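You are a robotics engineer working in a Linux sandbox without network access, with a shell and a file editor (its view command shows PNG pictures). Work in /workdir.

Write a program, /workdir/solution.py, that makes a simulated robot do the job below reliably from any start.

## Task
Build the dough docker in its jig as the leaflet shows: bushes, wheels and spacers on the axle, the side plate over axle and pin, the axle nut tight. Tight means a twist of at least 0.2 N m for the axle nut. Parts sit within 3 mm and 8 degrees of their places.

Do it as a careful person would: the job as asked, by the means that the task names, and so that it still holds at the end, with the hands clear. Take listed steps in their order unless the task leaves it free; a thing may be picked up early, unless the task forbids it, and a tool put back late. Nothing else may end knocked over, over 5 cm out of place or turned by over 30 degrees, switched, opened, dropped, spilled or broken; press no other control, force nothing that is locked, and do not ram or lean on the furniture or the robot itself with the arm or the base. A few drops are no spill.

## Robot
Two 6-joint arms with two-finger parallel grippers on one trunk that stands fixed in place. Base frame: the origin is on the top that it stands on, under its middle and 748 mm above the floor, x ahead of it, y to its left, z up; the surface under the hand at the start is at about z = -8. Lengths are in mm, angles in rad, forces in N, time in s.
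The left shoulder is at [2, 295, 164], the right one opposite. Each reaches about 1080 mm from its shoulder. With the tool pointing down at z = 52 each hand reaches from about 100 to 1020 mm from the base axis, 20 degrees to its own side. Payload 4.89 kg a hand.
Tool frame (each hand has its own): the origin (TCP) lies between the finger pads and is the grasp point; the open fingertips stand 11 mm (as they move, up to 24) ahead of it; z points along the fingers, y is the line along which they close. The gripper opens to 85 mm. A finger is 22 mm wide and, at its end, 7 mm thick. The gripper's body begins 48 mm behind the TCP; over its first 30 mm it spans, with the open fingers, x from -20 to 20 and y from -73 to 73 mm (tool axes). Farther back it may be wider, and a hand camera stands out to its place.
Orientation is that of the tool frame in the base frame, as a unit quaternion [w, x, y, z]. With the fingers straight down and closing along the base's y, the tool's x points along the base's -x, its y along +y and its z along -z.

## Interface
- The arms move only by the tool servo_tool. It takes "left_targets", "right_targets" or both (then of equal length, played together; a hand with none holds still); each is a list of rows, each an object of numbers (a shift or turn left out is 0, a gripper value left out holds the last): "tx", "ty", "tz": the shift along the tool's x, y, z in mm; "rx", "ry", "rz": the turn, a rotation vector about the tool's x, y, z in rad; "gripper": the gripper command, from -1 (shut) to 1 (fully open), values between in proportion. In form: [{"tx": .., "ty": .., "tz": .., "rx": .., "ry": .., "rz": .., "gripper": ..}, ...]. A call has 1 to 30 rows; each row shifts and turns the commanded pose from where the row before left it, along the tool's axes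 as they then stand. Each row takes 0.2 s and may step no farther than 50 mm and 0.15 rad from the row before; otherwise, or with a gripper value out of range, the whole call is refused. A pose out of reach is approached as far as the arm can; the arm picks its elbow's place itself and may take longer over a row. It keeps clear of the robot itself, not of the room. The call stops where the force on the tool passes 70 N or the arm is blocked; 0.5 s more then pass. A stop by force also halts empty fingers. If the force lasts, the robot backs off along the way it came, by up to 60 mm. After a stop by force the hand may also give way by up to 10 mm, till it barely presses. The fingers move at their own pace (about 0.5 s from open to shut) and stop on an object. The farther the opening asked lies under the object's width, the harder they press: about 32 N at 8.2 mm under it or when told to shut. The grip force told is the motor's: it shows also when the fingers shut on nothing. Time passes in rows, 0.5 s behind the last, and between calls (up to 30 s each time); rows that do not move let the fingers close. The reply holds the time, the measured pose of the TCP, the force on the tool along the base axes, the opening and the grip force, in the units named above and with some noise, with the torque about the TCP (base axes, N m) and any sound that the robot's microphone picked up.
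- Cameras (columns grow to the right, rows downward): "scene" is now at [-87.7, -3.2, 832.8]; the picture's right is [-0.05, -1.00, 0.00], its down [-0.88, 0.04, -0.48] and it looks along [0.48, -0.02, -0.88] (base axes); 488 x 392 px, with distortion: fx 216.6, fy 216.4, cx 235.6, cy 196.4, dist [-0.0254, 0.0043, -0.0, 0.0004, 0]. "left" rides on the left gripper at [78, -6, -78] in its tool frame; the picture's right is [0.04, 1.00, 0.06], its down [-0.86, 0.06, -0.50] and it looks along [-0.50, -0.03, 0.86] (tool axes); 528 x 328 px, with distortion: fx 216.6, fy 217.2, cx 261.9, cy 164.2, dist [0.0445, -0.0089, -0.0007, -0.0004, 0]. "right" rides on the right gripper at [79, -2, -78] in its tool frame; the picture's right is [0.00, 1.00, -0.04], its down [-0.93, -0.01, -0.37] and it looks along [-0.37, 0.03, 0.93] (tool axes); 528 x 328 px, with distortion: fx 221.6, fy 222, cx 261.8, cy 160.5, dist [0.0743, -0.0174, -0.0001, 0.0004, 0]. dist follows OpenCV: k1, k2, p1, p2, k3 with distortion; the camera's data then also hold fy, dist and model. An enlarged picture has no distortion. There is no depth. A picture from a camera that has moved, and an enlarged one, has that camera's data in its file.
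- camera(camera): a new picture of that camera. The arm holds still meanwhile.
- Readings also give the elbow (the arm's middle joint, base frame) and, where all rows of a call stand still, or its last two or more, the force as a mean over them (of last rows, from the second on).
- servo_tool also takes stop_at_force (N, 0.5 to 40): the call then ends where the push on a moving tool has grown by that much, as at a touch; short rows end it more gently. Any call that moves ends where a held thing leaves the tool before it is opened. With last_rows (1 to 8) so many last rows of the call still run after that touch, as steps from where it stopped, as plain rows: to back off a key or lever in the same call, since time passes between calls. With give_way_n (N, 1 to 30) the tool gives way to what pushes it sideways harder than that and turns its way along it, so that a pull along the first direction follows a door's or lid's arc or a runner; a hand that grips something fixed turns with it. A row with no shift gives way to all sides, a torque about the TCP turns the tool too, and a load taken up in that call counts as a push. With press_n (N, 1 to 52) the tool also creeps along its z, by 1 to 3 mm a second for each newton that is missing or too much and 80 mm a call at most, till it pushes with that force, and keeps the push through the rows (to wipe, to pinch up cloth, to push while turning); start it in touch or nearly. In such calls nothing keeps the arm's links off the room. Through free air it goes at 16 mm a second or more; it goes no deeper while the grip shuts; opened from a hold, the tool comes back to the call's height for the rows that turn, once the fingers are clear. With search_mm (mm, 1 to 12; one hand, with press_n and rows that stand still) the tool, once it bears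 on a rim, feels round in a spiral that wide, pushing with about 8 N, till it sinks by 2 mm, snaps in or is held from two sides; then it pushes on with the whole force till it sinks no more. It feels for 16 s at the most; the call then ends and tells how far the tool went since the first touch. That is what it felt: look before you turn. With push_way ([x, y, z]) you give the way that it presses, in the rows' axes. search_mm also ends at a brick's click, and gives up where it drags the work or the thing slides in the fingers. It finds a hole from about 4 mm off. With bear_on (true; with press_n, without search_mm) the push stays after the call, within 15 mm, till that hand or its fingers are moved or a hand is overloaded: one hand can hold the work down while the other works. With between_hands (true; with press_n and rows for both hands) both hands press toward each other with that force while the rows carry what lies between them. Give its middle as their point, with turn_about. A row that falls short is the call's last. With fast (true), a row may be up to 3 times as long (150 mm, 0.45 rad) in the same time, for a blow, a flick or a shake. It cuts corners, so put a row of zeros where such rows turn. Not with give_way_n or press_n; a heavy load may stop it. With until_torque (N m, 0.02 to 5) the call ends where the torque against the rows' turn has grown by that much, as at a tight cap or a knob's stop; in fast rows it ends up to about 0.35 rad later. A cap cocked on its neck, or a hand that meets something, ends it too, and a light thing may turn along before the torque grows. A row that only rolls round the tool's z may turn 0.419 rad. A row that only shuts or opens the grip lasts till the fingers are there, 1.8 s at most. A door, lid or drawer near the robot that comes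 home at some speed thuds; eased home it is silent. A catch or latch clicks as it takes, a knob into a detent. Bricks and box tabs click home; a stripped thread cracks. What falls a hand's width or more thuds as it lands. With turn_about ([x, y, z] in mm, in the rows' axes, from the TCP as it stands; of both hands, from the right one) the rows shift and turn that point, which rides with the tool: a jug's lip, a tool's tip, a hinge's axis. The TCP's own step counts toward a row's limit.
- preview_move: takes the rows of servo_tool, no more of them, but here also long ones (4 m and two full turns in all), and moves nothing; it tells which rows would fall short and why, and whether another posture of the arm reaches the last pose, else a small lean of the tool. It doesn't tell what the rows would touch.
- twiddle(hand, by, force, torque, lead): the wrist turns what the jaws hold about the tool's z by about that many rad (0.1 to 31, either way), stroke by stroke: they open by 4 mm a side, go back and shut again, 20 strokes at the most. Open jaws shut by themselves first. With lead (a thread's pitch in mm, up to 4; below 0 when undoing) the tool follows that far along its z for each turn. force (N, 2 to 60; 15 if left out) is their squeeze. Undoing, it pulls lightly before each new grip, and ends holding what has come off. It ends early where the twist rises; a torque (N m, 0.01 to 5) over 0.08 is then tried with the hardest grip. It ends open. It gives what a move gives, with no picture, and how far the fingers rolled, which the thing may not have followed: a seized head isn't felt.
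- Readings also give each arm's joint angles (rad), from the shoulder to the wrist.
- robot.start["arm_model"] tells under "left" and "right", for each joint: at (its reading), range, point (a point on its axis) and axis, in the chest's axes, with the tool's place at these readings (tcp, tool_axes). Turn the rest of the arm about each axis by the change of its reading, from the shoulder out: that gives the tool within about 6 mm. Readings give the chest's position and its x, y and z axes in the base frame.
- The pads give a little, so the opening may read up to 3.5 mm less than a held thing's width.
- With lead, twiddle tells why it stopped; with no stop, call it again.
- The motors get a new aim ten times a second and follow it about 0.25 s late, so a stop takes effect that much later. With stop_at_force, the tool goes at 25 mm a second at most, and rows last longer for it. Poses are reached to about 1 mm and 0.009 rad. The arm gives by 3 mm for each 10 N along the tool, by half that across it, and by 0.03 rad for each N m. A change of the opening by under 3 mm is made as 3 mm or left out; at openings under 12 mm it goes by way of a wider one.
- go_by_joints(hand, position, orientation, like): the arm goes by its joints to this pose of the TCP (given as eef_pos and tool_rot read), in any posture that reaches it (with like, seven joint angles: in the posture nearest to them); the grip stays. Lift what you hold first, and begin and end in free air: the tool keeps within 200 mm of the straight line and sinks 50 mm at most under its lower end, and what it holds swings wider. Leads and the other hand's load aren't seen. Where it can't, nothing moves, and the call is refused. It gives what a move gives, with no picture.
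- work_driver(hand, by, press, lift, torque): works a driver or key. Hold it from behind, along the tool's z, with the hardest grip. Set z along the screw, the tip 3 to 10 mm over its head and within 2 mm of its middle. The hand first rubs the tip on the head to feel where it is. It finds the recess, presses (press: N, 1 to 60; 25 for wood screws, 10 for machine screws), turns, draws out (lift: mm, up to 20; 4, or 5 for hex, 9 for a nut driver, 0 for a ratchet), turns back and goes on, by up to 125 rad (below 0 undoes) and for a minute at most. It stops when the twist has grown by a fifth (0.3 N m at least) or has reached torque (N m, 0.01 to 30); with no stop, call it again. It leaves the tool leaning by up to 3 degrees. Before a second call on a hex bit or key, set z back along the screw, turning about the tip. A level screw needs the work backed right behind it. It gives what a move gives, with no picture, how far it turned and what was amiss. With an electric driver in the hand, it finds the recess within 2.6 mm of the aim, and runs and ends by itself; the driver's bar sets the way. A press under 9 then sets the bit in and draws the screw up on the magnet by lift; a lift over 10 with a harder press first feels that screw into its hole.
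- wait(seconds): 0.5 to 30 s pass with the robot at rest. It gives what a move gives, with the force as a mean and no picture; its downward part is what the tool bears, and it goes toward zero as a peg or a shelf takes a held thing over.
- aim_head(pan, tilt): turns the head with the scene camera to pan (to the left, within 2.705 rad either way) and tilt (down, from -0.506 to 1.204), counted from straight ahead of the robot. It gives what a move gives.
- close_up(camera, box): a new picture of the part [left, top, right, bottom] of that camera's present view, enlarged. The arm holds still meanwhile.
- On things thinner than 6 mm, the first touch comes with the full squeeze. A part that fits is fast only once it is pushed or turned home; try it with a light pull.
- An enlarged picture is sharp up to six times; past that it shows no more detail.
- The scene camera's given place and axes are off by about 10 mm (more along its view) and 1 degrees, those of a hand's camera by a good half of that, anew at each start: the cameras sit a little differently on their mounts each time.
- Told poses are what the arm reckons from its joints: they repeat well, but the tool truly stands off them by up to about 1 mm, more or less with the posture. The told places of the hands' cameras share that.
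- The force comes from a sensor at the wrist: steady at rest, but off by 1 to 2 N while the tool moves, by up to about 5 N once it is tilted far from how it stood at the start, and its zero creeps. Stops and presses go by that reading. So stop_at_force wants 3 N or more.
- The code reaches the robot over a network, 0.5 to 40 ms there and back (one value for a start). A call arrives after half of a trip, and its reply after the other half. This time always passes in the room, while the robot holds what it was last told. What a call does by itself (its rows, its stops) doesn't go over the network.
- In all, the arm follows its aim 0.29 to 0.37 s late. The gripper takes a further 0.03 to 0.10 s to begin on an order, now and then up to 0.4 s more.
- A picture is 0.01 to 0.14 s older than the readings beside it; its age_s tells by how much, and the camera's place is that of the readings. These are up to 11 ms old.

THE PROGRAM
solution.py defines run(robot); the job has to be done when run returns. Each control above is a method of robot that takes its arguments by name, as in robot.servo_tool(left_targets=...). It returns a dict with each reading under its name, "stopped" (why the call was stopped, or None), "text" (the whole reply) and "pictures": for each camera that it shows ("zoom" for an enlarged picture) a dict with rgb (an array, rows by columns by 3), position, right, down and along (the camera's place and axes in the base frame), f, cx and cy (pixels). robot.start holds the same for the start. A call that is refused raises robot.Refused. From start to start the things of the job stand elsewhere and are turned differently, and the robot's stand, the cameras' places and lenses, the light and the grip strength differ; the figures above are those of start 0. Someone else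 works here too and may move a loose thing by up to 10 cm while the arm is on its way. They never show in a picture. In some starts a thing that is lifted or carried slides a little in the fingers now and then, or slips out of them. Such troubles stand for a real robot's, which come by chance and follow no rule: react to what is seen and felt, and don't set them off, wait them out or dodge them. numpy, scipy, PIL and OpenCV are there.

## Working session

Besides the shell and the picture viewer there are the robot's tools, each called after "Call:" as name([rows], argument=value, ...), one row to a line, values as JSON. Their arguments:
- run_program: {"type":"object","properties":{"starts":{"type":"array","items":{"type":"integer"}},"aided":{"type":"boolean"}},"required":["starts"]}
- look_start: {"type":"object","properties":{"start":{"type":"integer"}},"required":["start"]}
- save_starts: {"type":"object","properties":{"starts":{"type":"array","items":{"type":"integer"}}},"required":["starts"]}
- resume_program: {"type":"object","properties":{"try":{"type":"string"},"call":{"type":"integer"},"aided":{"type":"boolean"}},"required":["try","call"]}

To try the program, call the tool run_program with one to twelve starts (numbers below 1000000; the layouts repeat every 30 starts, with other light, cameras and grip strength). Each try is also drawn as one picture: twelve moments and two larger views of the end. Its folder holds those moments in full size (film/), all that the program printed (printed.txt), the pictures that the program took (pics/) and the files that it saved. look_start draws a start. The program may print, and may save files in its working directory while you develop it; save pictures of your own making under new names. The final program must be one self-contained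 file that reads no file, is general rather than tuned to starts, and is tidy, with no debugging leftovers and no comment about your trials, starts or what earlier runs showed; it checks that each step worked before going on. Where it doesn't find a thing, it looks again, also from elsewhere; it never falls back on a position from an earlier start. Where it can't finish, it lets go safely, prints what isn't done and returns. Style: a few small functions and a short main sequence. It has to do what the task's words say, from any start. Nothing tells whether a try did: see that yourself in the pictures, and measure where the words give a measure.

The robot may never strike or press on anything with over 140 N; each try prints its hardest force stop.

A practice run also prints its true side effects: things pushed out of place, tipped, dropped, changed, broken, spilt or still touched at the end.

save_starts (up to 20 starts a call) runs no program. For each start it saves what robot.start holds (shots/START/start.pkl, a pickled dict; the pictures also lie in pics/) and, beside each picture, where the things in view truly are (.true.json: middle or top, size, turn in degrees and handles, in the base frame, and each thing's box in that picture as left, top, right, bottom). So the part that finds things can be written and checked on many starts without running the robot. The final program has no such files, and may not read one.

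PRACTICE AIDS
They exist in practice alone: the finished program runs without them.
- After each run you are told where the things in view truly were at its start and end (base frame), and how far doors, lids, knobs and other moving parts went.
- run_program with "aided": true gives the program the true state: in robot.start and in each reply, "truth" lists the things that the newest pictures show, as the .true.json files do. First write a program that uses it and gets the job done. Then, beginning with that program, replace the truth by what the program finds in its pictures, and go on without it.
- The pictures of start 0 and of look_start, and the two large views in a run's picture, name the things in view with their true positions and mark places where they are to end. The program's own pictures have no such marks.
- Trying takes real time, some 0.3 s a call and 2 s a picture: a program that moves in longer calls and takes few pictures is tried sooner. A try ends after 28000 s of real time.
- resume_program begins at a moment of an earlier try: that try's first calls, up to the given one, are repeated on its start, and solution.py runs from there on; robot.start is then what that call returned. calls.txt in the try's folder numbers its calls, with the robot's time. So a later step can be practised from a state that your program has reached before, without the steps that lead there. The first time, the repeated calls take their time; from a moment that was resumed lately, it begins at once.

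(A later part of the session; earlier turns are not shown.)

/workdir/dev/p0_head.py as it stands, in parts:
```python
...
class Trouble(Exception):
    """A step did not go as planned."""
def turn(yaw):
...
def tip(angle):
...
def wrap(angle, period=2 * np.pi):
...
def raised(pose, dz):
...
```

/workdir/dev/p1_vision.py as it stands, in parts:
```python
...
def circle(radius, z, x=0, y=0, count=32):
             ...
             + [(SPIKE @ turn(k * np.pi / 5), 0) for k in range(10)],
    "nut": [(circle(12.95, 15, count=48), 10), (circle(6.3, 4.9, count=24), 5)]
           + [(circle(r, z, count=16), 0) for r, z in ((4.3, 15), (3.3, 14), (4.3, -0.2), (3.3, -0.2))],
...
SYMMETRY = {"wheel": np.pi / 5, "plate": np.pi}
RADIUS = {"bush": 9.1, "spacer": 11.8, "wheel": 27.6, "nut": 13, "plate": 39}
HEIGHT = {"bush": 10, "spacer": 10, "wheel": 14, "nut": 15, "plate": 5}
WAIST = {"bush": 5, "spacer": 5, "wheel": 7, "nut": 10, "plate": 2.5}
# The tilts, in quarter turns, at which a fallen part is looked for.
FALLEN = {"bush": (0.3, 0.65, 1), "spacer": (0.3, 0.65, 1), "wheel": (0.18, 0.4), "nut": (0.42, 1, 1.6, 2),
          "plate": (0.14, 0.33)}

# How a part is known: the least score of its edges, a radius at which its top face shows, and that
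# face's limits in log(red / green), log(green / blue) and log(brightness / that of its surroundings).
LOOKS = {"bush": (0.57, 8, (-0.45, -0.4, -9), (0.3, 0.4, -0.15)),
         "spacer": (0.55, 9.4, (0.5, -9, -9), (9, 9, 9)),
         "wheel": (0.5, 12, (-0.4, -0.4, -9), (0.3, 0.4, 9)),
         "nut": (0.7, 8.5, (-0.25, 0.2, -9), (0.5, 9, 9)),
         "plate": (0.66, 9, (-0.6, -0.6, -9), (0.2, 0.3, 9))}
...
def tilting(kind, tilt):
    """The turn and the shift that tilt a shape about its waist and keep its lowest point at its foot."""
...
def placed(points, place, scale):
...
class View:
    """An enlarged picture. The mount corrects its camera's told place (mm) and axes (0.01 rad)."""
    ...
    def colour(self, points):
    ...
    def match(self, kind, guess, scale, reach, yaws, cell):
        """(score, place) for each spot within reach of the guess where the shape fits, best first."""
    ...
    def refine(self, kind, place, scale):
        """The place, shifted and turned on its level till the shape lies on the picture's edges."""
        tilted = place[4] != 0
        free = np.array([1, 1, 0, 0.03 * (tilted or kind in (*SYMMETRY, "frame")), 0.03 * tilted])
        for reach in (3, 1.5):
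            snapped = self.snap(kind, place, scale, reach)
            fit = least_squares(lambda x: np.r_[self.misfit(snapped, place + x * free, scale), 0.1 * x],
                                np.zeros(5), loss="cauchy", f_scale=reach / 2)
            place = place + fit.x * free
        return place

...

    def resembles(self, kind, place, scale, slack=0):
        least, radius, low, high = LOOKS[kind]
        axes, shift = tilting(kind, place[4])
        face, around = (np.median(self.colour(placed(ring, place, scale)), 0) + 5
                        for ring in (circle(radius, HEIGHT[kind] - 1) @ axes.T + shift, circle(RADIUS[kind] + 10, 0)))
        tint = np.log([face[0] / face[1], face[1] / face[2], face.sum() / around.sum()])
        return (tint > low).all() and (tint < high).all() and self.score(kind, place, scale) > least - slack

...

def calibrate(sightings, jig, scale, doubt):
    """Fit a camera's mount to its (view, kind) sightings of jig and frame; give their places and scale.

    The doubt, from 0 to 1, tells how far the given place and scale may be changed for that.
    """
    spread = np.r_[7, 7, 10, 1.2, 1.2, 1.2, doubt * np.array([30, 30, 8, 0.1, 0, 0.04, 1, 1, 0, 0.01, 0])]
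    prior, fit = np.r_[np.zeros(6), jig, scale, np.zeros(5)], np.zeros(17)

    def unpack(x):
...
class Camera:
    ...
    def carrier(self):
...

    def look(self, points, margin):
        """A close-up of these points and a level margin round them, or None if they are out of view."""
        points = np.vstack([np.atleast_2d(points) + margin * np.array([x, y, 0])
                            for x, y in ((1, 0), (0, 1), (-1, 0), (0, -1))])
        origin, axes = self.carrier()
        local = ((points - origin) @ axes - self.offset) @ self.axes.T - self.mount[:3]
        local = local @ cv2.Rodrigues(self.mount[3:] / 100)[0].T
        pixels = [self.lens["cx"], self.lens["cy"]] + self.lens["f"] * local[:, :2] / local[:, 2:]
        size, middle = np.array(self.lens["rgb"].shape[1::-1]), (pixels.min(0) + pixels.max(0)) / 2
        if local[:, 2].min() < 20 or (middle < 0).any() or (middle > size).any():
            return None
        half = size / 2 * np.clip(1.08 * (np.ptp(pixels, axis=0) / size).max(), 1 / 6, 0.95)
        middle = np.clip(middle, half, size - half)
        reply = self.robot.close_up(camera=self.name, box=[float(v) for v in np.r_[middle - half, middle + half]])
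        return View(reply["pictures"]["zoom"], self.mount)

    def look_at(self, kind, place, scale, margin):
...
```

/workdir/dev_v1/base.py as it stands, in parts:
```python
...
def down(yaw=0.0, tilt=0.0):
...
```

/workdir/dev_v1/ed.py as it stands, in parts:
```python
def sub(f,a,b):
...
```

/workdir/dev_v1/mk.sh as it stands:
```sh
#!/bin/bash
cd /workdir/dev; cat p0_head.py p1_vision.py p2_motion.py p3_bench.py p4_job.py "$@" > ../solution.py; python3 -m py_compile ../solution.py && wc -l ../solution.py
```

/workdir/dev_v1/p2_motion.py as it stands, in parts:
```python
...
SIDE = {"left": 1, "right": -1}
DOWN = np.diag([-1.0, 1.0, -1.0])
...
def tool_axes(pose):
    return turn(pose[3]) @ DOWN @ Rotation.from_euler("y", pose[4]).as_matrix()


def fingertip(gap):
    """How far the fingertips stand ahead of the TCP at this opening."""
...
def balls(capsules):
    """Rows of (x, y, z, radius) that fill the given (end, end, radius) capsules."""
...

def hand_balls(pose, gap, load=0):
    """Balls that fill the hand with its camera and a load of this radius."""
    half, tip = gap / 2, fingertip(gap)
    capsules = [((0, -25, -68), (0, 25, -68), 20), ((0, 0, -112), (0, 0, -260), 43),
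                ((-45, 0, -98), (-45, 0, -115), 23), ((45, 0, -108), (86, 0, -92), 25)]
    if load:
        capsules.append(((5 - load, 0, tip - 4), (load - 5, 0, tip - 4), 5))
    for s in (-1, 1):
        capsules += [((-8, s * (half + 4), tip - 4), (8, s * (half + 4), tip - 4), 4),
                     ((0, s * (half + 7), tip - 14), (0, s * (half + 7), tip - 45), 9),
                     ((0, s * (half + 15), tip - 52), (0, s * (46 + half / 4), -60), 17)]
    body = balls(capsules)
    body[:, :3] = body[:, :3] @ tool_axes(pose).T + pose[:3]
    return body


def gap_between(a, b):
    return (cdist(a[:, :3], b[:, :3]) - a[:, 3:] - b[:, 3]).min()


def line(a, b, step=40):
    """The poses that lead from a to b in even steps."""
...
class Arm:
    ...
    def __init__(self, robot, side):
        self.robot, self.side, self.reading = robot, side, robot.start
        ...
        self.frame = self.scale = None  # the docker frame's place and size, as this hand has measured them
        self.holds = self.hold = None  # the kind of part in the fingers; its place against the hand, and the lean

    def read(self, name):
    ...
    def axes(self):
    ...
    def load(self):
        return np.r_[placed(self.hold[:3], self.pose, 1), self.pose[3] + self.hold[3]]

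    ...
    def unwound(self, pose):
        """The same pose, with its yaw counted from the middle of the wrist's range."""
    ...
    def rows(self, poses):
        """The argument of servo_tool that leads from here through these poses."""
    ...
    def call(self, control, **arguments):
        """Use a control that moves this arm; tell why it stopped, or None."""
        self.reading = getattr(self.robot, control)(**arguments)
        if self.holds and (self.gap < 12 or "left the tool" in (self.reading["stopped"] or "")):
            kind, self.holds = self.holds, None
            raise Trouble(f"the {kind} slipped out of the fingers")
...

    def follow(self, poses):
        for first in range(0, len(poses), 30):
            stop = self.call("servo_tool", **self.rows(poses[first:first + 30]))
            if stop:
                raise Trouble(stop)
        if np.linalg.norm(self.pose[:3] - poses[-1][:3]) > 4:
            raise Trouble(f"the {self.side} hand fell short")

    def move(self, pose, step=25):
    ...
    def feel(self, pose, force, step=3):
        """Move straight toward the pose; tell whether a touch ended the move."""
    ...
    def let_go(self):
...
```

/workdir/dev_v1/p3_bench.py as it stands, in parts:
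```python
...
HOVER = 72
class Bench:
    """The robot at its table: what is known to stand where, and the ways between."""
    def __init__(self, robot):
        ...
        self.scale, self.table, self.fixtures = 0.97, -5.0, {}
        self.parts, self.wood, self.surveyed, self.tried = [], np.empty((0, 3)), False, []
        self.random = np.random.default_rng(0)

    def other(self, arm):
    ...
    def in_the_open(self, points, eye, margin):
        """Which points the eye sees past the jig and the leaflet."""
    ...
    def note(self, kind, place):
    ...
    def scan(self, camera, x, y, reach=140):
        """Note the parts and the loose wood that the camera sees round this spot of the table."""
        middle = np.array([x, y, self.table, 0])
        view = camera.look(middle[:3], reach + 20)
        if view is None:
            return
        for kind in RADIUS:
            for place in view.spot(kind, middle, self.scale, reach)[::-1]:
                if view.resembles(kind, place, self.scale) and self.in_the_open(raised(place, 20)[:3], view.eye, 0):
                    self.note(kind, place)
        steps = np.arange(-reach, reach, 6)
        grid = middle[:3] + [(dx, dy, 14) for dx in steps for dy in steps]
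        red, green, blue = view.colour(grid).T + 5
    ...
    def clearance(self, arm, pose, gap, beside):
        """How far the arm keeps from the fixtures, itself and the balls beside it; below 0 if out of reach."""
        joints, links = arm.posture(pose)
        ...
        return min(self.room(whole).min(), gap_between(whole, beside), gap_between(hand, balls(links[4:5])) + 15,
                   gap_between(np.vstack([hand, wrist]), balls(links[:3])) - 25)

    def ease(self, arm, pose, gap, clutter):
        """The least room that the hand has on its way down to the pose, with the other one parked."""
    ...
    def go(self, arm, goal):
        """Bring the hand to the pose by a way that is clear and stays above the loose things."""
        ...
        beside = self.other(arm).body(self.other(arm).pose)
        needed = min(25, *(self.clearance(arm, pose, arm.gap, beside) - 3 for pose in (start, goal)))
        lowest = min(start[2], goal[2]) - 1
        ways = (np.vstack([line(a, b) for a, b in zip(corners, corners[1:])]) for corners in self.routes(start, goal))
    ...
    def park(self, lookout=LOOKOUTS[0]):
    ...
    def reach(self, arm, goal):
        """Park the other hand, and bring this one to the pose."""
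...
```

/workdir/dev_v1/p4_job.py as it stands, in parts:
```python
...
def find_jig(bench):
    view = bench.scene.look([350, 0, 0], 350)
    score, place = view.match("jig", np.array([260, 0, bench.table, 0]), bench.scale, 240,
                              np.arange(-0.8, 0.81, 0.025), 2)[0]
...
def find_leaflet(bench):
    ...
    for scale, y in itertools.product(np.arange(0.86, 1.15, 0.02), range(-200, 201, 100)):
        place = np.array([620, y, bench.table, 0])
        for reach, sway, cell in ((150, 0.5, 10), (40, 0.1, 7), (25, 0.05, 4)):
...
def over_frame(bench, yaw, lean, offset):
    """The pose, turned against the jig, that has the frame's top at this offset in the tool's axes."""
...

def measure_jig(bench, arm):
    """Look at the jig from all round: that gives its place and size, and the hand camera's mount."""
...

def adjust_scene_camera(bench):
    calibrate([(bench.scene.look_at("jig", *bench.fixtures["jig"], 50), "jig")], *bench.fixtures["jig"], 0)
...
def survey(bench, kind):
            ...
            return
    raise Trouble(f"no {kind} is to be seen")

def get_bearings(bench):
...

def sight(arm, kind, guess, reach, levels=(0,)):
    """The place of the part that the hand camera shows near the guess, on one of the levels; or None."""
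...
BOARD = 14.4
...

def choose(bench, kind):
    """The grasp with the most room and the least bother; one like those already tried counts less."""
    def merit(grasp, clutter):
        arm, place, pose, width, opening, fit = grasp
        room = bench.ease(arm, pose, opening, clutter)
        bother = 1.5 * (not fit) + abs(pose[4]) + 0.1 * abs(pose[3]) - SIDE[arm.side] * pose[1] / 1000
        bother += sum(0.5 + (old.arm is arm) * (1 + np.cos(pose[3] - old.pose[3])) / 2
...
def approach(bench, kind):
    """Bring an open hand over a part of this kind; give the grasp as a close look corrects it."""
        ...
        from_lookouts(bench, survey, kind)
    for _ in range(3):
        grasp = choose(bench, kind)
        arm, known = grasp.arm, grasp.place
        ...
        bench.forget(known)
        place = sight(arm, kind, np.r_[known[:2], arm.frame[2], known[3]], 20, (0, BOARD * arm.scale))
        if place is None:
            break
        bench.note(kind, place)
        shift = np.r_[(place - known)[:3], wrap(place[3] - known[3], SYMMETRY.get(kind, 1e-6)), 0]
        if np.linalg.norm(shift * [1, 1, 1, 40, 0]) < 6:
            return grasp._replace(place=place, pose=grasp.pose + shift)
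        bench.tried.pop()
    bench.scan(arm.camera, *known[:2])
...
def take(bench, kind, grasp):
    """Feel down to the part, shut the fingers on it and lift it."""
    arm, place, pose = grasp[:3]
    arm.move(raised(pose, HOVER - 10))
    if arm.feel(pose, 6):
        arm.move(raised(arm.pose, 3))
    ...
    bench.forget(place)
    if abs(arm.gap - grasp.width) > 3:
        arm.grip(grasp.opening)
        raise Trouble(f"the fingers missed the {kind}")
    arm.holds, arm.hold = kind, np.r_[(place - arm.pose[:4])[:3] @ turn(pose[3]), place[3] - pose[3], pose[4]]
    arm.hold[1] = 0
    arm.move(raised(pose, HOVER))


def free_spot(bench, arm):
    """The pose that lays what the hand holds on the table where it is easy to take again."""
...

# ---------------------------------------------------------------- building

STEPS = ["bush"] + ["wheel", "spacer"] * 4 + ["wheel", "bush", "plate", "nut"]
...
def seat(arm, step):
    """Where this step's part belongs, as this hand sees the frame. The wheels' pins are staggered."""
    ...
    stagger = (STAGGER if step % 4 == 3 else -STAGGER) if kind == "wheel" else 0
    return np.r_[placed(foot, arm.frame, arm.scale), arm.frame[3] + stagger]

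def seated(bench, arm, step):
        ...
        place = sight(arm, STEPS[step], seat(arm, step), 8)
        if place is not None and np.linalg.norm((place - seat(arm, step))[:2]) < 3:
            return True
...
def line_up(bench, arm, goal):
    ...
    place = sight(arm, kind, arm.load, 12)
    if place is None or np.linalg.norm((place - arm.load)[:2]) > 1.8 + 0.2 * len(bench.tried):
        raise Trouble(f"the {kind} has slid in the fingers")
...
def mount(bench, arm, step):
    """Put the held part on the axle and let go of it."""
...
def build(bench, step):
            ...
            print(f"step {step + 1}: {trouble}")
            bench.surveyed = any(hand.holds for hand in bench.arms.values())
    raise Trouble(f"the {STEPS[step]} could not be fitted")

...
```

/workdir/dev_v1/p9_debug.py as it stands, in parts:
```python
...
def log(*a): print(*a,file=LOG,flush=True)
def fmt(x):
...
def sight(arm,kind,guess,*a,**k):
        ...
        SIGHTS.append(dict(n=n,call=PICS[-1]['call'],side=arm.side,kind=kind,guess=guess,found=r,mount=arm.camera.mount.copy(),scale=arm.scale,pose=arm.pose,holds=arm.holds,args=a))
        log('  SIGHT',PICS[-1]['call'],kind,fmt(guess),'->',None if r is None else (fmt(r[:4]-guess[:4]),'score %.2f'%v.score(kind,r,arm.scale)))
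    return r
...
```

View /tmp/m.png

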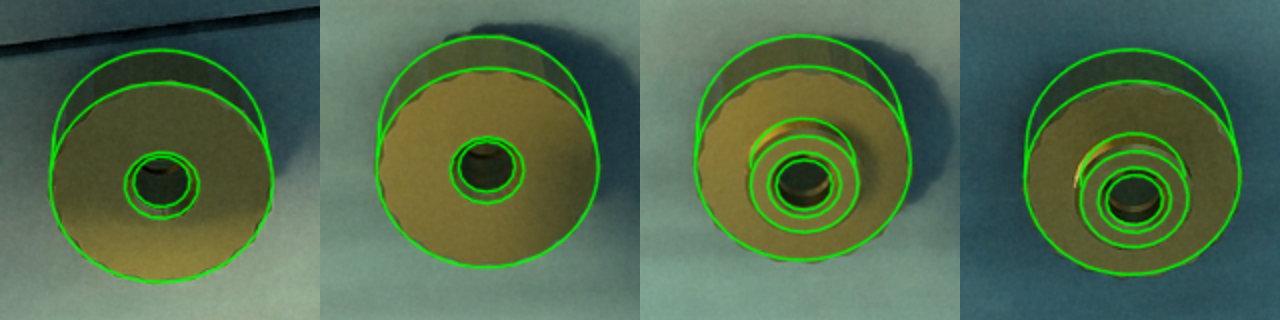

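```bash
cd /workdir/dev; python3 - <<'E'
from ed import sub
V='p1_vision.py'; M='p2_motion.py'; B='p3_bench.py'; J='p4_job.py'
sub(V,'circle(6.3, 4.9','circle(6.5, 4.9')
sub(V,'''# The tilts, in quarter turns, at which a fallen part is looked for.
FALLEN = {"bush": (0.3, 0.65, 1), "spacer": (0.3, 0.65, 1), "wheel": (0.18, 0.4), "nut": (0.42, 1, 1.6, 2),
          "plate": (0.14, 0.33)}
''','''# The tilts at which a part is looked for: one that has fallen may lean, stand on its rim or lie upside down.
TILTS = {"bush": (0, 0.5, 1, np.pi / 2), "spacer": (0, 0.5, 1, np.pi / 2), "wheel": (0, 0.3, 0.65),
         "nut": (0, 0.66, np.pi / 2, 2.5, np.pi), "plate": (0, 0.22, 0.5)}
''')
sub(V,'''# How a part is known: the least score of its edges,''','''# How a part is known: the least score of its edges from afar,''')
sub(V,'''        tilted = place[4] != 0
        free = np.array([1, 1, 0, 0.03 * (tilted or kind in (*SYMMETRY, "frame")), 0.03 * tilted])
''','''        free = np.array([1, 1, 0, 0.03 * (place[4] > 0 or kind in (*SYMMETRY, "frame")), 0])
''')
s=open(V).read()
a=s.index('    def resembles('); b=s.index('def calibrate(')
open(V,'w').write(s[:a]+'''    def resembles(self, kind, place, scale):
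        """Whether the picture has this part's colour at the place."""
        (_, radius, low, high), (axes, shift) = LOOKS[kind], tilting(kind, place[4])
        rings = circle(radius, HEIGHT[kind] - 1) @ axes.T + shift, circle(RADIUS[kind] + 10, 0)
        face, around = (np.median(self.colour(placed(ring, place, scale)), 0) + 5 for ring in rings)
        tint = np.log([face[0] / face[1], face[1] / face[2], face.sum() / around.sum()])
        return (tint > low).all() and (tint < high).all()

    def spot(self, kind, middle, scale, reach, least, tilts, levels=(0,)):
        """The places near the middle where such a part shows, at one of the tilts and levels; the best last."""
        found = []
        for tilt, level in itertools.product(tilts, levels):
            askew, guess = 0 < tilt < np.pi, np.r_[raised(middle, level)[:3], 0, tilt]
            yaws = np.arange(0, 2 * np.pi if askew else SYMMETRY.get(kind, 0.01), 0.08 if kind in SYMMETRY else 0.2)
            peaks = self.match(kind, guess, scale, reach, yaws, 0.8 if reach > 30 else 0.4)
            for place in [self.refine(kind, place, scale) for fit, place in peaks if fit >= min(0.4, peaks[0][0])]:
                score = self.score(kind, place, scale)
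                if score > least and self.resembles(kind, place, scale):
                    found.append((score - 0.05 * askew - 0.004 * level, place))
        return [place for _, place in sorted(found, key=lambda entry: entry[0])]


'''+s[b:])
sub(V,'''        half = size / 2 * np.clip(1.08 * (np.ptp(pixels, axis=0) / size).max(), 1 / 6, 0.95)
''','''        least = max(1 / 6, self.lens["f"] / local[:, 2].mean() / 5)
        half = size / 2 * np.clip(1.08 * (np.ptp(pixels, axis=0) / size).max(), least, 0.95)
''')
sub(M,'''turn(pose[3]) @ DOWN @ Rotation.from_euler("y", pose[4]).as_matrix()''','''turn(pose[3]) @ DOWN @ tip(pose[4])''')
s=open(M).read()
a=s.index('def hand_balls'); b=s.index('def gap_between')
s=s[:a]+s[a:b].replace('half, tip =','half, end =').replace('tip - ','end - ')+s[b:]
open(M,'w').write(s)
sub(M,'''  # the kind of part in the fingers; its place against the hand, and the lean''','''  # the kind of part in the fingers, and its place against the hand''')
sub(M,'self.pose[3] + self.hold[3]]','self.pose[3] + self.hold[3], 0]')
sub(M,'self.gap < 12 or','self.gap < 4 or')
sub(M,'''        for first in range(0, len(poses), 30):
            stop = self.call("servo_tool", **self.rows(poses[first:first + 30]))
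            if stop:
                raise Trouble(stop)
        if np.linalg.norm(self.pose[:3] - poses[-1][:3]) > 4:
            raise Trouble(f"the {self.side} hand fell short")
''','''        """Go through the poses, and aim at the last one anew while the hand is off it."""
        for first in range(0, len(poses) + 60, 30):
            stop = self.call("servo_tool", **self.rows(poses[min(first, len(poses) - 1):first + 30]))
            if stop:
                raise Trouble(stop)
            off = np.linalg.norm(self.pose[:3] - poses[:first + 30][-1][:3])
            if off > 20:
                break
            if off < 2.5 and first + 30 >= len(poses):
                return
        raise Trouble(f"the {self.side} hand fell short")
''')
sub(B,'''        self.parts, self.wood, self.surveyed, self.tried = [], np.empty((0, 3)), False, []
''','''        self.parts, self.wood, self.surveyed = [], np.empty((0, 3)), False
        self.astray = set()  # the kinds of which a part may have fallen
        self.blanks = []  # the places at which a close look showed no part
        self.tried = []  # the grasps tried in the present step
''')
sub(B,'''        middle = np.array([x, y, self.table, 0])
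        view = camera.look(middle[:3], reach + 20)
        if view is None:
            return
        for kind in RADIUS:
            for place in view.spot(kind, middle, self.scale, reach)[::-1]:
                if view.resembles(kind, place, self.scale) and self.in_the_open(raised(place, 20)[:3], view.eye, 0):
                    self.note(kind, place)
        steps = np.arange(-reach, reach, 6)
        grid = middle[:3] + [''','''        middle = np.array([x, y, self.table])
        view = camera.look(middle, reach + 20)
        if view is None:
            return
        for kind, (least, *_) in LOOKS.items():
            tilts = TILTS[kind] if kind in self.astray else (0,)
            for place in view.spot(kind, middle, self.scale, reach, least, tilts):
                if (self.in_the_open(raised(place, 26)[:3], view.eye, 0)
                        and all(np.linalg.norm((place - blank)[:2]) > 6 for blank in self.blanks)):
                    self.note(kind, place)
        steps = np.arange(-reach, reach, 6)
        grid = middle + [''')
sub(B,'''        """How far the arm keeps from the fixtures, itself and the balls beside it; below 0 if out of reach."""''',
'''        """How far the arm keeps from table, fixtures, itself and the balls beside it; below 0 if out of reach."""''')
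sub(B,'''                   gap_between(np.vstack([hand, wrist]), balls(links[:3])) - 25)''','''                   gap_between(np.vstack([hand, wrist]), balls(links[:3])) - 25,
                   (whole[:, 2] - whole[:, 3])[whole[:, 3] > 18].min() - self.table)''')
sub(J,'np.array([260, 0, bench.table, 0])','np.array([260, 0, bench.table, 0, 0])')
sub(J,'np.array([620, y, bench.table, 0])','np.array([620, y, bench.table, 0, 0])')
s=open(J).read()
def between(a,b,new):
    global s
    i=s.index(a); j=s.index(b,i); s=s[:i]+new+s[j:]
between('def measure_jig','def adjust_scene','''def overlook_jig(bench, arm):
    """Correct the jig's rough place by a look from high above it."""
    jig = bench.fixtures["jig"][0]
    bench.reach(arm, over_frame(bench, bench.random.normal(0, 0.1), 0, (-10, 0, 130)))
    view = arm.camera.look_at("jig", jig, bench.scale, 50)
    found = [view.match("jig", raised(jig, dz), bench.scale, 60, jig[3] + np.linspace(-0.06, 0.06, 7), 1.5)[0]
             for dz in (-20, -10, 0, 10, 20)]
    place = max(found, key=lambda entry: entry[0])[1]
    bench.fixtures["jig"] = raised(place, jig[2] - place[2]), bench.scale


def measure_jig(bench, arm):
    """Look at the jig from all round: that gives its place and size, and the hand camera's mount."""
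    arm.camera.mount[:], sightings = 0, []
    if bench.other(arm).frame is None:
        overlook_jig(bench, arm)
    for yaw, lean, offset in ((0, 0, (40, 0, 110)), (1.3, 0, (0, 0, 60)), (1.3, 0.5, (0, 0, 60)),
                              (-1.3, -0.4, (0, 0, 60)), (-1.3, 0, (0, 0, 60)), (0, 0, (-26, 0, 50))):
        bench.reach(arm, over_frame(bench, yaw * SIDE[arm.side] + bench.random.normal(0, 0.03), lean, offset))
        sightings += [(arm.camera.look_at(kind, *bench.fixtures["jig"], 22), kind) for kind in ("jig", "frame")]
    places, bench.scale = calibrate(sightings, *bench.fixtures["jig"], 1)
    bench.fixtures["jig"], bench.table = (places["jig"], bench.scale), places["jig"][2]
    arm.frame, arm.scale = sightings[-1][0].refine("frame", places["frame"], bench.scale), bench.scale


''')
between('def sight(','def choose','''def sight(arm, kind, guess, reach, least=0.36, levels=(0,)):
    """The place of the part that the hand camera shows near the guess, on one of the levels; or None."""
    view = arm.camera.look_at(kind, guess, arm.scale, reach + 6)
    found = view.spot(kind, guess, arm.scale, reach, least, TILTS[kind], levels) if view else []
    return found[-1] if found else None


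# ---------------------------------------------------------------- taking and setting down

WIDTH = {"bush": 18.2, "spacer": 23.7, "wheel": 53, "nut": 25.7, "plate": 26.2}
LEVELS = (0, 7, 14, 21)  # a part lies on the table, or on something if it has fallen
LEANS = (-0.55, -0.3, 0, 0.3, 0.6, 1.02)

# A grasp is fit if the part can be mounted as it is held. Any other one serves to lay the part
# elsewhere, with the hand at the lean that rights it best, and leaves it with the tilt `rest`.
Grasp = namedtuple("Grasp", "arm place pose width opening fit laying rest")


def pinch(point, yaw, lean, gap):
    """The pose that has the fingers' lowest corners at the point's height, on both sides of it."""
    pose = np.r_[raised(point, 11 * np.sin(abs(lean)))[:3], yaw, lean]
    pose[:3] -= tool_axes(pose)[:, 2] * fingertip(gap) + turn(yaw)[:, 0] * 8 * lean
    return pose


def grasps(arm, kind, place):
    """All the ways in which this hand might take the part; a leaning one only along its level line."""
    tilt = place[4]
    waist = arm.scale * (WAIST[kind] * np.cos(tilt) + tilting(kind, tilt)[1][2])
    steps = range(0, 20, 10 if 0 < tilt < np.pi else {"wheel": 2, "plate": 5}.get(kind, 1))
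    for step, lean, play in itertools.product(steps, LEANS, (14, 7)):
        lengthwise = kind == "plate" and step % 2
        width = arm.scale * (78 if lengthwise else WIDTH[kind])
        pose = arm.unwound(pinch(raised(place, max(waist - 6, 1.2)), place[3] + step * np.pi / 10, lean, width))
        flat = 0.25 + wrap(lean + (tilt if step else -tilt) - 0.25, 2 * np.pi if kind == "nut" else np.pi)
        laying, fit = np.clip(flat, min(LEANS), max(LEANS)), not (lean or tilt or lengthwise)
        yield Grasp(arm, place, pose, width, min(width + play, 85), fit, laying, abs(flat - laying))


''')
s=s.replace('''        arm, place, pose, width, opening, fit = grasp
''','''        arm, place, pose, width, opening, fit, _, rest = grasp
''').replace('bother = 1.5 * (not fit) + abs(pose[4])','bother = 1.5 * (not fit) + 3 * rest + abs(pose[4])')
s=s.replace('''np.r_[known[:2], arm.frame[2], known[3]], 20, (0, BOARD * arm.scale))
        if place is None:
            break
''','''raised(known, arm.frame[2] - known[2]), 20, 0.5, LEVELS)
        if place is None:
            bench.blanks.append(known)
            break
''')
between('        shift = np.r_[(place - known)','        bench.tried.pop()','''        period = 2 * np.pi if 0 < place[4] < np.pi else SYMMETRY.get(kind, 1e-6)
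        shift = np.r_[(place - known)[:3], wrap(place[3] - known[3], period), place[4] - known[4]]
        if np.linalg.norm(shift * [1, 1, 1, 40, 40]) < allowed:
            return grasp._replace(place=place, pose=grasp.pose + shift)
''')
s=s.replace('''    for _ in range(3):
        grasp = choose''','''    for allowed in (6, 8, 12):
        grasp = choose''')
s=s.replace('''    if abs(arm.gap - grasp.width) > 3:''','''    if abs(arm.gap - grasp.width) > (3 if grasp.fit else 10):''')
s=s.replace('np.r_[(place - arm.pose[:4])[:3] @ turn(pose[3]), place[3] - pose[3], pose[4]]\n    arm.hold[1] = 0\n','np.r_[(place - arm.pose)[:3] @ turn(pose[3]) * [1, 0, 1], place[3] - pose[3]]\n')
between('def free_spot','# ---------------------------------------------------------------- building','''def free_spot(bench, grasp):
    """The (place, pose) at which the grasped part is best laid on the table, to be easy to take again."""
    arm, clutter, options = grasp.arm, bench.clutter(), []
    for x, y in itertools.product(range(200, 500, 30), range(-330, 331, 30)):
        ball = np.array([[x, y, arm.frame[2], RADIUS[arm.holds]]])
        free = min(bench.room(ball)[0] - 30, gap_between(ball, clutter), np.hypot(x, abs(y) - abs(arm.base[1])) - 300)
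        for yaw in (arm.pose[3], 0, -1.5, 1.5) if free > 5 else ():
            poses = [pinch(ball[0], yaw, lean, arm.gap) for lean in (grasp.laying, grasp.pose[4], 0)]
            room = min(15, *(bench.ease(arm, pose, arm.gap + 12, clutter) for pose in poses))
            merit = min(free, 40) + 3 * room - np.linalg.norm((poses[0] - arm.pose) * [1, 1, 0, 50, 0]) / 20
            options.append((merit, np.r_[ball[0, :3], yaw + arm.hold[3], 0], poses[0]))
    return max(options, key=lambda option: option[0])[1:]


def empty_hands(bench):
    """Lay down whatever the hands still hold."""
    for arm in bench.arms.values():
        if arm.holds:
            place, pose = free_spot(bench, bench.tried[-1])
            bench.reach(arm, raised(pose, HOVER))
            if not arm.feel(raised(pose, 10), 5):
                arm.feel(raised(pose, -4), 4, 1)
            bench.note(arm.holds, place)
            arm.let_go()
            arm.move(raised(pose, HOVER))


''')
s=s.replace('arm.frame[3] + stagger]','arm.frame[3] + stagger, 0]')
s=s.replace('''        if place is not None and np.linalg.norm((place - seat(arm, step))[:2]) < 3:''','''        if place is not None and not place[4] and np.linalg.norm((place - seat(arm, step))[:2]) < 3:''')
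s=s.replace('if place is None or np.linalg.norm((place - arm.load)','if place is None or place[4] or np.linalg.norm((place - arm.load)')
s=s.replace('''            bench.surveyed = any(hand.holds for hand in bench.arms.values())
''','''            if not any(hand.holds for hand in bench.arms.values()):
                bench.surveyed = False
                bench.astray.add(STEPS[step])
''')
open(J,'w').write(s)
sub('p9_debug.py',"(fmt(r[:4]-guess[:4]),","(fmt(np.r_[r[:4]-guess[:4],r[4]]),")
E
./mk.sh p9_debug.py; cd ..; cat > /tmp/t.py <<'E'
exec(open('/workdir/dev/lib.py').read())
S=pickle.load(open('dev/s12.pkl','rb')); t=time.time()
for s in S:
    mode='hand' if s['holds'] else ('seat' if s['args'][0]==8 else 'table')
    v=View(s['pic'],s['mount']); k=s['kind']
    f=v.spot(k,s['guess'],s['scale'],s['args'][0],.5 if mode=='table' else .36,TILTS[k],LEVELS if mode=='table' else (0,))
    if not f: print(s['start'],s['call'],mode,k,None); continue
    m=lambda p:v.score(k,p,s['scale'])-.05*(0<p[4]<np.pi)-.004*(p[2]-s['guess'][2])
    alt=[m(p) for p in f[:-1] if p[4]!=f[-1][4] or p[2]!=f[-1][2]]
    margin=m(f[-1])-max(alt,default=0)
    if f[-1][4] or f[-1][2]!=s['guess'][2] or margin<.07: print(s['start'],s['call'],mode,k,f[-1]-np.r_[s['guess'],0],'%.2f margin %.2f'%(m(f[-1]),margin))
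print(time.time()-t,len(S))
E
python3 /tmp/t.py
```

```text
1052 ../solution.py
1 81 table bush [ 0.18 -1.88  0.    0.    0.  ] 0.91 margin 0.05
1 96 seat bush [ 4.97 -7.61  0.    4.55  1.57] 0.58 margin 0.01
1 123 table spacer [ 0.05 -1.93  0.    0.    0.  ] 0.95 margin 0.03
1 206 table spacer [0.31 1.31 0.   0.   0.  ] 0.94 margin 0.04
1 260 table spacer [0.02 0.29 0.   0.   0.  ] 0.89 margin 0.04
1 316 table bush [-3.66 -1.32  7.    0.    0.  ] 0.85 margin 0.00
1 377 table nut [ 0.02 -1.36  0.    0.    0.  ] 0.79 margin 0.05
3 81 table bush [ 0.81 -0.78  0.    0.    0.  ] 0.75 margin 0.01
3 166 table spacer [ 0.52 -0.71  0.    0.    0.  ] 0.94 margin 0.04
3 208 table spacer [ 0.43 -0.66  0.    0.    0.  ] 0.89 margin 0.06
3 264 table spacer [-0.26 -0.03  0.    0.01  0.  ] 0.89 margin 0.04
3 302 table bush [0.46 0.03 0.   0.   0.  ] 0.74 margin 0.02
3 309 hand bush [0.96 0.   0.   0.61 0.  ] 0.65 margin 0.03
3 330 seat plate None
3 333 seat plate None
3 336 seat plate None
3 431 seat nut None
3 434 seat nut None
3 437 seat nut None
3 458 table nut [ 1.3  -0.51  0.   -0.07  3.14] 0.82 margin 0.11
3 465 hand nut [ 2.   -0.16  0.    0.11  3.14] 0.53 margin 0.13
3 477 table nut [ 2.65  0.44  0.   -0.    3.14] 0.77 margin 0.10
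3 484 hand nut [0.09 0.04 0.   0.36 3.14] 0.46 margin 0.08
3 494 table nut [1.9  0.03 0.   0.01 3.14] 0.69 margin 0.02
3 501 hand nut [ 2.24 -0.19  0.    0.08  3.14] 0.51 margin 0.14
3 511 table nut [ 1.99 -0.15  0.    0.18  3.14] 0.83 margin 0.12
3 518 hand nut [2.71 0.33 0.   2.84 3.14] 0.55 margin 0.18
3 530 table nut [1.76 0.03 0.   2.76 3.14] 0.81 margin 0.13
3 537 hand nut [ 2.13  0.02  0.   -0.89  3.14] 0.59 margin 0.08
3 547 table nut [ 2.58  0.33  0.   -0.56  3.14] 0.87 margin 0.09
3 554 hand nut [ 1.81 11.33  0.    2.14  1.57] 0.54 margin 0.00
3 567 table nut [ 3.2   0.06  0.   -3.04  3.14] 0.81 margin 0.08
3 574 hand nut [ 2.82 -0.2   0.    2.77  3.14] 0.64 margin 0.64
3 586 table nut [ 2.65 -0.31  0.    2.92  3.14] 0.87 margin 0.10
3 593 hand nut [2.18 0.04 0.   1.81 3.14] 0.57 margin 0.09
3 603 table nut [ 2.37 -0.16  0.    1.88  3.14] 0.80 margin 0.12
3 610 hand nut [ 1.39 -0.29  0.    0.73  3.14] 0.56 margin 0.05
3 622 table nut [2.3  0.31 0.   1.   3.14] 0.78 margin 0.14
3 629 hand nut [ 2.55  0.21  0.   -0.87  3.14] 0.61 margin 0.61
3 641 table nut [ 2.02  0.01  0.   -0.75  3.14] 0.87 margin 0.10
3 648 hand nut [ 1.71  0.18  0.   -2.36  3.14] 0.55 margin 0.07
3 660 table nut [ 1.88 -0.27  0.   -2.41  3.14] 0.76 margin 0.08
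3 667 hand nut [ 2.93 -0.2   0.    2.18  3.14] 0.58 margin 0.22
3 677 table nut [2.5  0.03 0.   2.43 3.14] 0.88 margin 0.11
3 684 hand nut [ 2.42  0.    0.   -0.83  3.14] 0.58 margin 0.24
3 696 table nut [ 1.87 -0.11  0.   -0.91  3.14] 0.81 margin 0.14
3 703 hand nut [1.44 0.23 0.   1.02 3.14] 0.54 margin 0.12
4 81 table bush [1.08 0.32 0.   0.   0.  ] 0.71 margin 0.02
4 123 table spacer [ 3.41 -1.54  0.    0.    0.  ] 0.89 margin 0.06
4 165 table spacer [ 2.   -0.92  0.    0.    0.  ] 0.86 margin 0.05
4 207 table spacer [0.85 0.07 0.   0.   0.  ] 0.88 margin 0.04
4 261 table spacer [-0.43 -0.37  0.   -0.    0.  ] 0.94 margin 0.03
4 360 table bush [1.01 0.19 7.   0.   0.  ] 0.80 margin 0.06
4 374 table bush [ 0.5  -0.53  0.    0.    0.  ] 0.73 margin 0.01
5 106 table bush [ 0.58 -0.33  0.    0.    0.  ] 0.81 margin 0.05
5 122 table bush [ 0.77 -1.05  0.   -0.    0.  ] 0.79 margin 0.06
5 164 table spacer [ 3.   -1.26  0.    0.    0.  ] 0.89 margin 0.05
5 221 table spacer [-0.18 -0.11  0.    0.    0.  ] 0.87 margin 0.06
5 263 table spacer [ 1.59 -1.1   7.    0.    0.  ] 0.89 margin 0.02
5 277 table spacer [-0.8  -0.52  0.    0.32  0.  ] 0.86 margin 0.03
5 348 table spacer [-0.56  0.21  0.    0.    0.  ] 0.87 margin 0.05
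5 404 table bush [-2.77 -0.77  7.    0.    0.  ] 0.76 margin 0.01
0 81 table bush [1.36 0.27 0.   0.   0.  ] 0.82 margin 0.05
0 96 seat bush [-0.21  0.49  0.    0.11  0.  ] 0.60 margin 0.02
0 149 table spacer [ 1.41 -0.03  0.    0.    0.  ] 0.93 margin 0.05
0 212 table spacer [ 0.41 -0.32  0.    0.    0.  ] 0.95 margin 0.07
0 252 table spacer [0.4 0.8 0.  0.  0. ] 0.94 margin 0.03
0 266 table spacer [-0.2   0.17  0.    0.    0.  ] 0.93 margin 0.04
0 350 table spacer [ 0.4 -1.8  0.   0.   0. ] 0.93 margin 0.03
0 364 table spacer [ 0.45  0.03  0.   -0.    0.  ] 0.94 margin 0.03
0 420 table bush [ 1.14 -0.15  0.    0.    0.  ] 0.91 margin 0.04
0 460 table nut [0.32 0.95 0.   0.   0.  ] 0.75 margin 0.06
0 474 table nut [ 0.1   0.33  0.   -0.    0.  ] 0.79 margin 0.06
0 483 seat nut None
0 486 seat nut None
0 489 seat nut None
243.93396520614624 261
```

```bash
cd /workdir/dev; python3 - <<'E'
from ed import sub
V='p1_vision.py'; M='p2_motion.py'; B='p3_bench.py'; J='p4_job.py'
sub(V,'score - 0.05 * askew - 0.004 * level','score + 0.1 * (tilt == np.pi) - 0.07 * askew - 0.004 * level')
sub(V,'least, tilts, levels=(0,)):','least, tilts=(0,), levels=(0,)):')
sub(V,'''    def look(self, points, margin):''','''    def slope(self, place):
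        """How far the line of sight to this place runs along x and y for each mm that it rises."""
        origin, axes = self.carrier()
        ray = origin + axes @ self.offset - raised(place, 8)[:3]
        return ray[:2] / ray[2]

    def look(self, points, margin):''')
s=open(J).read()
def between(a,b,new):
    global s
    i=s.index(a); j=s.index(b,i); s=s[:i]+new+s[j:]
between('def sight(','# ---------------------------------------------------------------- taking','''def sight(arm, kind, guess, reach, least=0.36, **ways):
    """The place of the part that the hand camera shows near the guess, or None."""
    view = arm.camera.look_at(kind, guess, arm.scale, reach + 6)
    found = view.spot(kind, guess, arm.scale, reach, least, **ways) if view else []
    return found[-1] if found else None


def locate(bench, arm, kind, guess):
    """The place of a loose part, or None. If it may have fallen onto something, a second look gives its level."""
    guess, levels = raised(guess, arm.frame[2] - guess[2]), (0, 10, 20) if kind in bench.astray else (0,)
    first, slope = sight(arm, kind, guess, 25, 0.5, tilts=TILTS[kind], levels=levels), arm.camera.slope(guess)
    for angle in np.arange(0, 6) if first is not None and kind in bench.astray else ():
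        aside = arm.pose + [50 * np.cos(angle), 50 * np.sin(angle), 20, 0, 0]
        if bench.clearance(arm, aside, arm.gap, bench.other(arm).parked) > 0:
            bench.go(arm, aside)
            second = sight(arm, kind, first, 12, 0.4, tilts=first[4:])
            if second is not None:
                parallax = slope - arm.camera.slope(guess)
                level = first[2] + (second - first)[:2] @ parallax / (parallax @ parallax)
                rise = (level if level > guess[2] + 3 else guess[2]) - first[2]
                return first + rise * np.r_[slope, 1, 0, 0]
    return first


''')
s=s.replace('''LEVELS = (0, 7, 14, 21)  # a part lies on the table, or on something if it has fallen
''','')
s=s.replace('sight(arm, kind, raised(known, arm.frame[2] - known[2]), 20, 0.5, LEVELS)','locate(bench, arm, kind, known)')
s=s.replace('''    arm.move(raised(pose, HOVER - 10))
''','''    bench.go(arm, raised(pose, HOVER - 10))
''')
s=s.replace('''    raise Trouble(f"no {kind} is to be seen")''','''    bench.astray.add(kind)
    raise Trouble(f"no {kind} is to be seen")''')
open(J,'w').write(s)
sub(B,'''        needed = min(25, *(self.clearance(arm, pose, arm.gap, beside) - 3 for pose in (start, goal)))
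''','''        here, there = (self.clearance(arm, pose, arm.gap, beside) for pose in (start, goal))
        needed = min(25, here - 3, max(there - 3, -12))
''')
E
cat > x_drop.py <<'E'


# experiment: drop parts on the way and see how they land; then let the program recover them
def _run(robot):
    b=Bench(robot); get_bearings(b); rng=np.random.default_rng(int(abs(robot.start['left_eef_pos'][0])*10))
    for kind in ['nut','spacer','bush','wheel','nut','bush','spacer','plate']:
        log('#### ',kind); b.tried=[]; dropped=False
        for n in range(9):
            try:
                empty_hands(b)
                if dropped and not b.surveyed:
                    b.parts=[p for p in b.parts if p[0]!=kind]; b.blanks=[p for p in others]
                g=approach(b,kind)
                if dropped and g.fit: print(kind,'ok after',n-n0,fmt(g.place)); break
                take(b,kind,g)
                if g.fit:
                    others=[p for k,p in b.parts if k==kind]
                    arm=g.arm; goal=arm.unwound(np.r_[arm.frame[:2],arm.frame[2]+210,arm.frame[3],0]); f=arm.follow; sh=rng.uniform(.3,.92)
                    def follow(way):
                        rows=arm.rows(way[:30]); r=rows[arm.side+'_targets']; i=int(sh*len(r)); r[max(i-2,0)]['gripper']=1.0
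                        arm.holds=None; arm.call('servo_tool',**rows); log('DROPPED at',fmt(way[i]))
                    arm.follow=follow
                    try: b.go(arm,goal)
                    finally: del arm.follow
                    dropped=True; n0=n; b.surveyed=False; b.astray.add(kind)
            except Trouble as t:
                print(kind,t); b.surveyed=any(h.holds for h in b.arms.values()); b.astray.add(kind)
                if 'to be seen' in str(t): break
        b.blanks=[]; b.surveyed=False; b.astray=set()
    empty_hands(b); b.park()
E
./mk.sh p9_debug.py x_drop.py; rm -rf ../runs/012_start[05]/dbg.pkl ../runs/012_start[05]/pics
```

```text
1106 ../solution.py
```

Call:
run_program(starts=[2,6], aided=true)

```text
start 2: the program ran to its end; ended at 1780 s after 1186 calls; force stops 4, the hardest at 87 N; side effects: docker plate was dropped, not set down; picture: runs/013_start2/film.png
truly, at the start (base frame, mm): end bush middle [367.0, 293.0, 0.0], turned -172.0 degrees; pin wheel middle [143.0, -170.0, 2.0], turned 46.0 degrees; spacer ring middle [299.0, -219.0, 0.0], turned 138.0 degrees; pin wheel middle [437.0, 74.0, 2.0], turned 151.0 degrees; spacer ring middle [310.0, 155.0, 0.0], turned -115.0 degrees; pin wheel middle [258.0, -166.0, 2.0], turned 85.0 degrees; spacer ring middle [16.0, -178.0, 0.0], turned 123.0 degrees; pin wheel middle [326.0, -170.0, 2.0], turned -109.0 degrees; spacer ring middle [185.0, -250.0, 0.0], turned 173.0 degrees; pin wheel middle [382.0, 188.0, 2.0], turned -115.0 degrees; side plate middle [221.0, 4.0, -2.0], turned -157.0 degrees; axle nut middle [326.0, -307.0, 3.0], turned -81.0 degrees; leaflet middle [616.0, -142.0, 119.0], turned -99.0 degrees; docker frame middle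 [361.0, -92.0, 83.0], turned -101.0 degrees; wooden rest middle [393.0, -268.0, 3.0], turned -47.0 degrees
truly, at the end (base frame, mm): 
nut the nut is not where it was seen
nut the nut is not where it was seen
nut the right hand fell short
nut the nut is not where it was seen
nut the nut is not where it was seen
nut the nut is not where it was seen
nut the nut is not where it was seen
nut the nut is not where it was seen
spacer the fingers missed the spacer
spacer ok after 1 [248.5 101.0 -6.7 0.00 0.00]
bush the bush is not where it was seen
bush the bush is not where it was seen
bush the bush is not where it was seen
bush the bush is not where it was seen
bush the bush is not where it was seen
bush the bush is not where it was seen
bush the bush is not where it was seen
bush the bush is not where it was seen
wheel ok after 1 [376.1 2.5 -6.7 0.15 0.00]
nut the nut is not where it was seen
nut stopped in row 1 (right hand): the force on the tool passed its limit at 87 N (the readings are from after the stop); the commanded pose is now the measured one
nut the nut is not where it was seen
nut stopped in row 1 (left hand): the force on the tool passed its limit at 77 N (the readings are from after the stop); the commanded pose is now the measured one
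nut the right hand fell short
nut stopped in row 1 (left hand): the held thing left the tool; the commanded pose is now the measured one
nut the right hand fell short
nut the left hand fell short
nut stopped in row 1 (right hand): the force on the tool passed its limit at 87 N (the readings are from after the stop); the commanded pose is now the measured one
bush the bush is not where it was seen
bush ok after 2 [258.7 -285.2 -6.7 0.00 0.00]
spacer ok after 1 [253.8 62.9 -6.7 0.00 0.00]
plate ok after 1 [219.1 15.7 -4.7 0.02 0.00]
real 1976 s, 1186 calls, 720 pics

start 6: the program ran to its end; ended at 1418 s after 921 calls; force stops 3, the hardest at 168 N; side effects: none; picture: runs/013_start6/film.png
truly, at the start (base frame, mm): pin wheel middle [72.0, 193.0, -1.0], turned 173.0 degrees; spacer ring middle [342.0, 199.0, -3.0], turned 80.0 degrees; pin wheel middle [212.0, -224.0, -1.0], turned -65.0 degrees; spacer ring middle [170.0, -96.0, -3.0], turned -78.0 degrees; pin wheel middle [253.0, 532.0, -1.0], turned -138.0 degrees; spacer ring middle [161.0, 171.0, -3.0], turned 116.0 degrees; pin wheel middle [359.0, 341.0, -1.0], turned 84.0 degrees; pin wheel middle [342.0, -207.0, -1.0], turned 173.0 degrees; side plate middle [404.0, 212.0, -6.0], turned -112.0 degrees; axle nut middle [211.0, 223.0, -1.0], turned -163.0 degrees; leaflet middle [603.0, -43.0, 118.0], turned -95.0 degrees; docker frame middle [351.0, 81.0, 78.0], turned -104.0 degrees; wooden rest middle [335.0, -70.0, -1.0], turned -68.0 degrees
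truly, at the end (base frame, mm): pin wheel middle [72.0, 193.0, -1.0], turned 173.0 degrees; spacer ring middle [442.0, 324.0, -3.0], turned -149.0 degrees; pin wheel middle [212.0, -224.0, -1.0], turned -65.0 degrees; spacer ring middle [170.0, -96.0, -3.0], turned -78.0 degrees; spacer ring middle [161.0, 171.0, -3.0], turned 116.0 degrees; pin wheel middle [362.0, 244.0, -1.0], turned 36.0 degrees; pin wheel middle [342.0, -207.0, -1.0], turned 173.0 degrees; side plate middle [320.0, 330.0, -6.0], turned 124.0 degrees
nut the nut slipped out of the fingers
nut the nut is not where it was seen
nut the nut is not where it was seen
nut stopped in row 9 (right hand): the force on the tool passed its limit at 143 N (the readings are from after the stop); the commanded pose is now the measured one
nut the nut is not where it was seen
nut the nut is not where it was seen
spacer the fingers missed the spacer
spacer ok after 1 [308.6 238.7 -8.0 0.00 0.00]
bush ok after 1 [272.2 -31.9 -8.7 0.00 0.00]
wheel ok after 1 [362.6 243.2 -8.0 -0.00 0.00]
nut the nut is not where it was seen
nut stopped in row 16 (right hand): the arm was blocked (forearm on something outside); the commanded pose is now the measured one
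nut stopped in row 12 (right hand): the arm was blocked (forearm on something outside); the commanded pose is now the measured one
nut the nut is not where it was seen
nut stopped in row 15 (right hand): the arm was blocked (forearm on something outside); the commanded pose is now the measured one
nut stopped in row 12 (right hand): the arm was blocked (forearm on something outside); the commanded pose is now the measured one
nut stopped in row 10 (right hand): the force on the tool passed its limit at 168 N (the readings are from after the stop); the commanded pose is now the measured one
nut stopped in row 12 (right hand): the arm was blocked (forearm on something outside); the commanded pose is now the measured one
nut stopped in row 10 (right hand): the force on the tool passed its limit at 122 N (the readings are from after the stop); the commanded pose is now the measured one
bush ok after 1 [315.2 -3.0 -8.7 0.00 0.00]
spacer ok after 3 [442.8 323.6 -8.0 0.00 0.00]
plate the plate slipped out of the fingers
plate ok after 2 [320.1 329.7 -8.0 2.17 0.00]
real 1566 s, 921 calls, 550 pics
```

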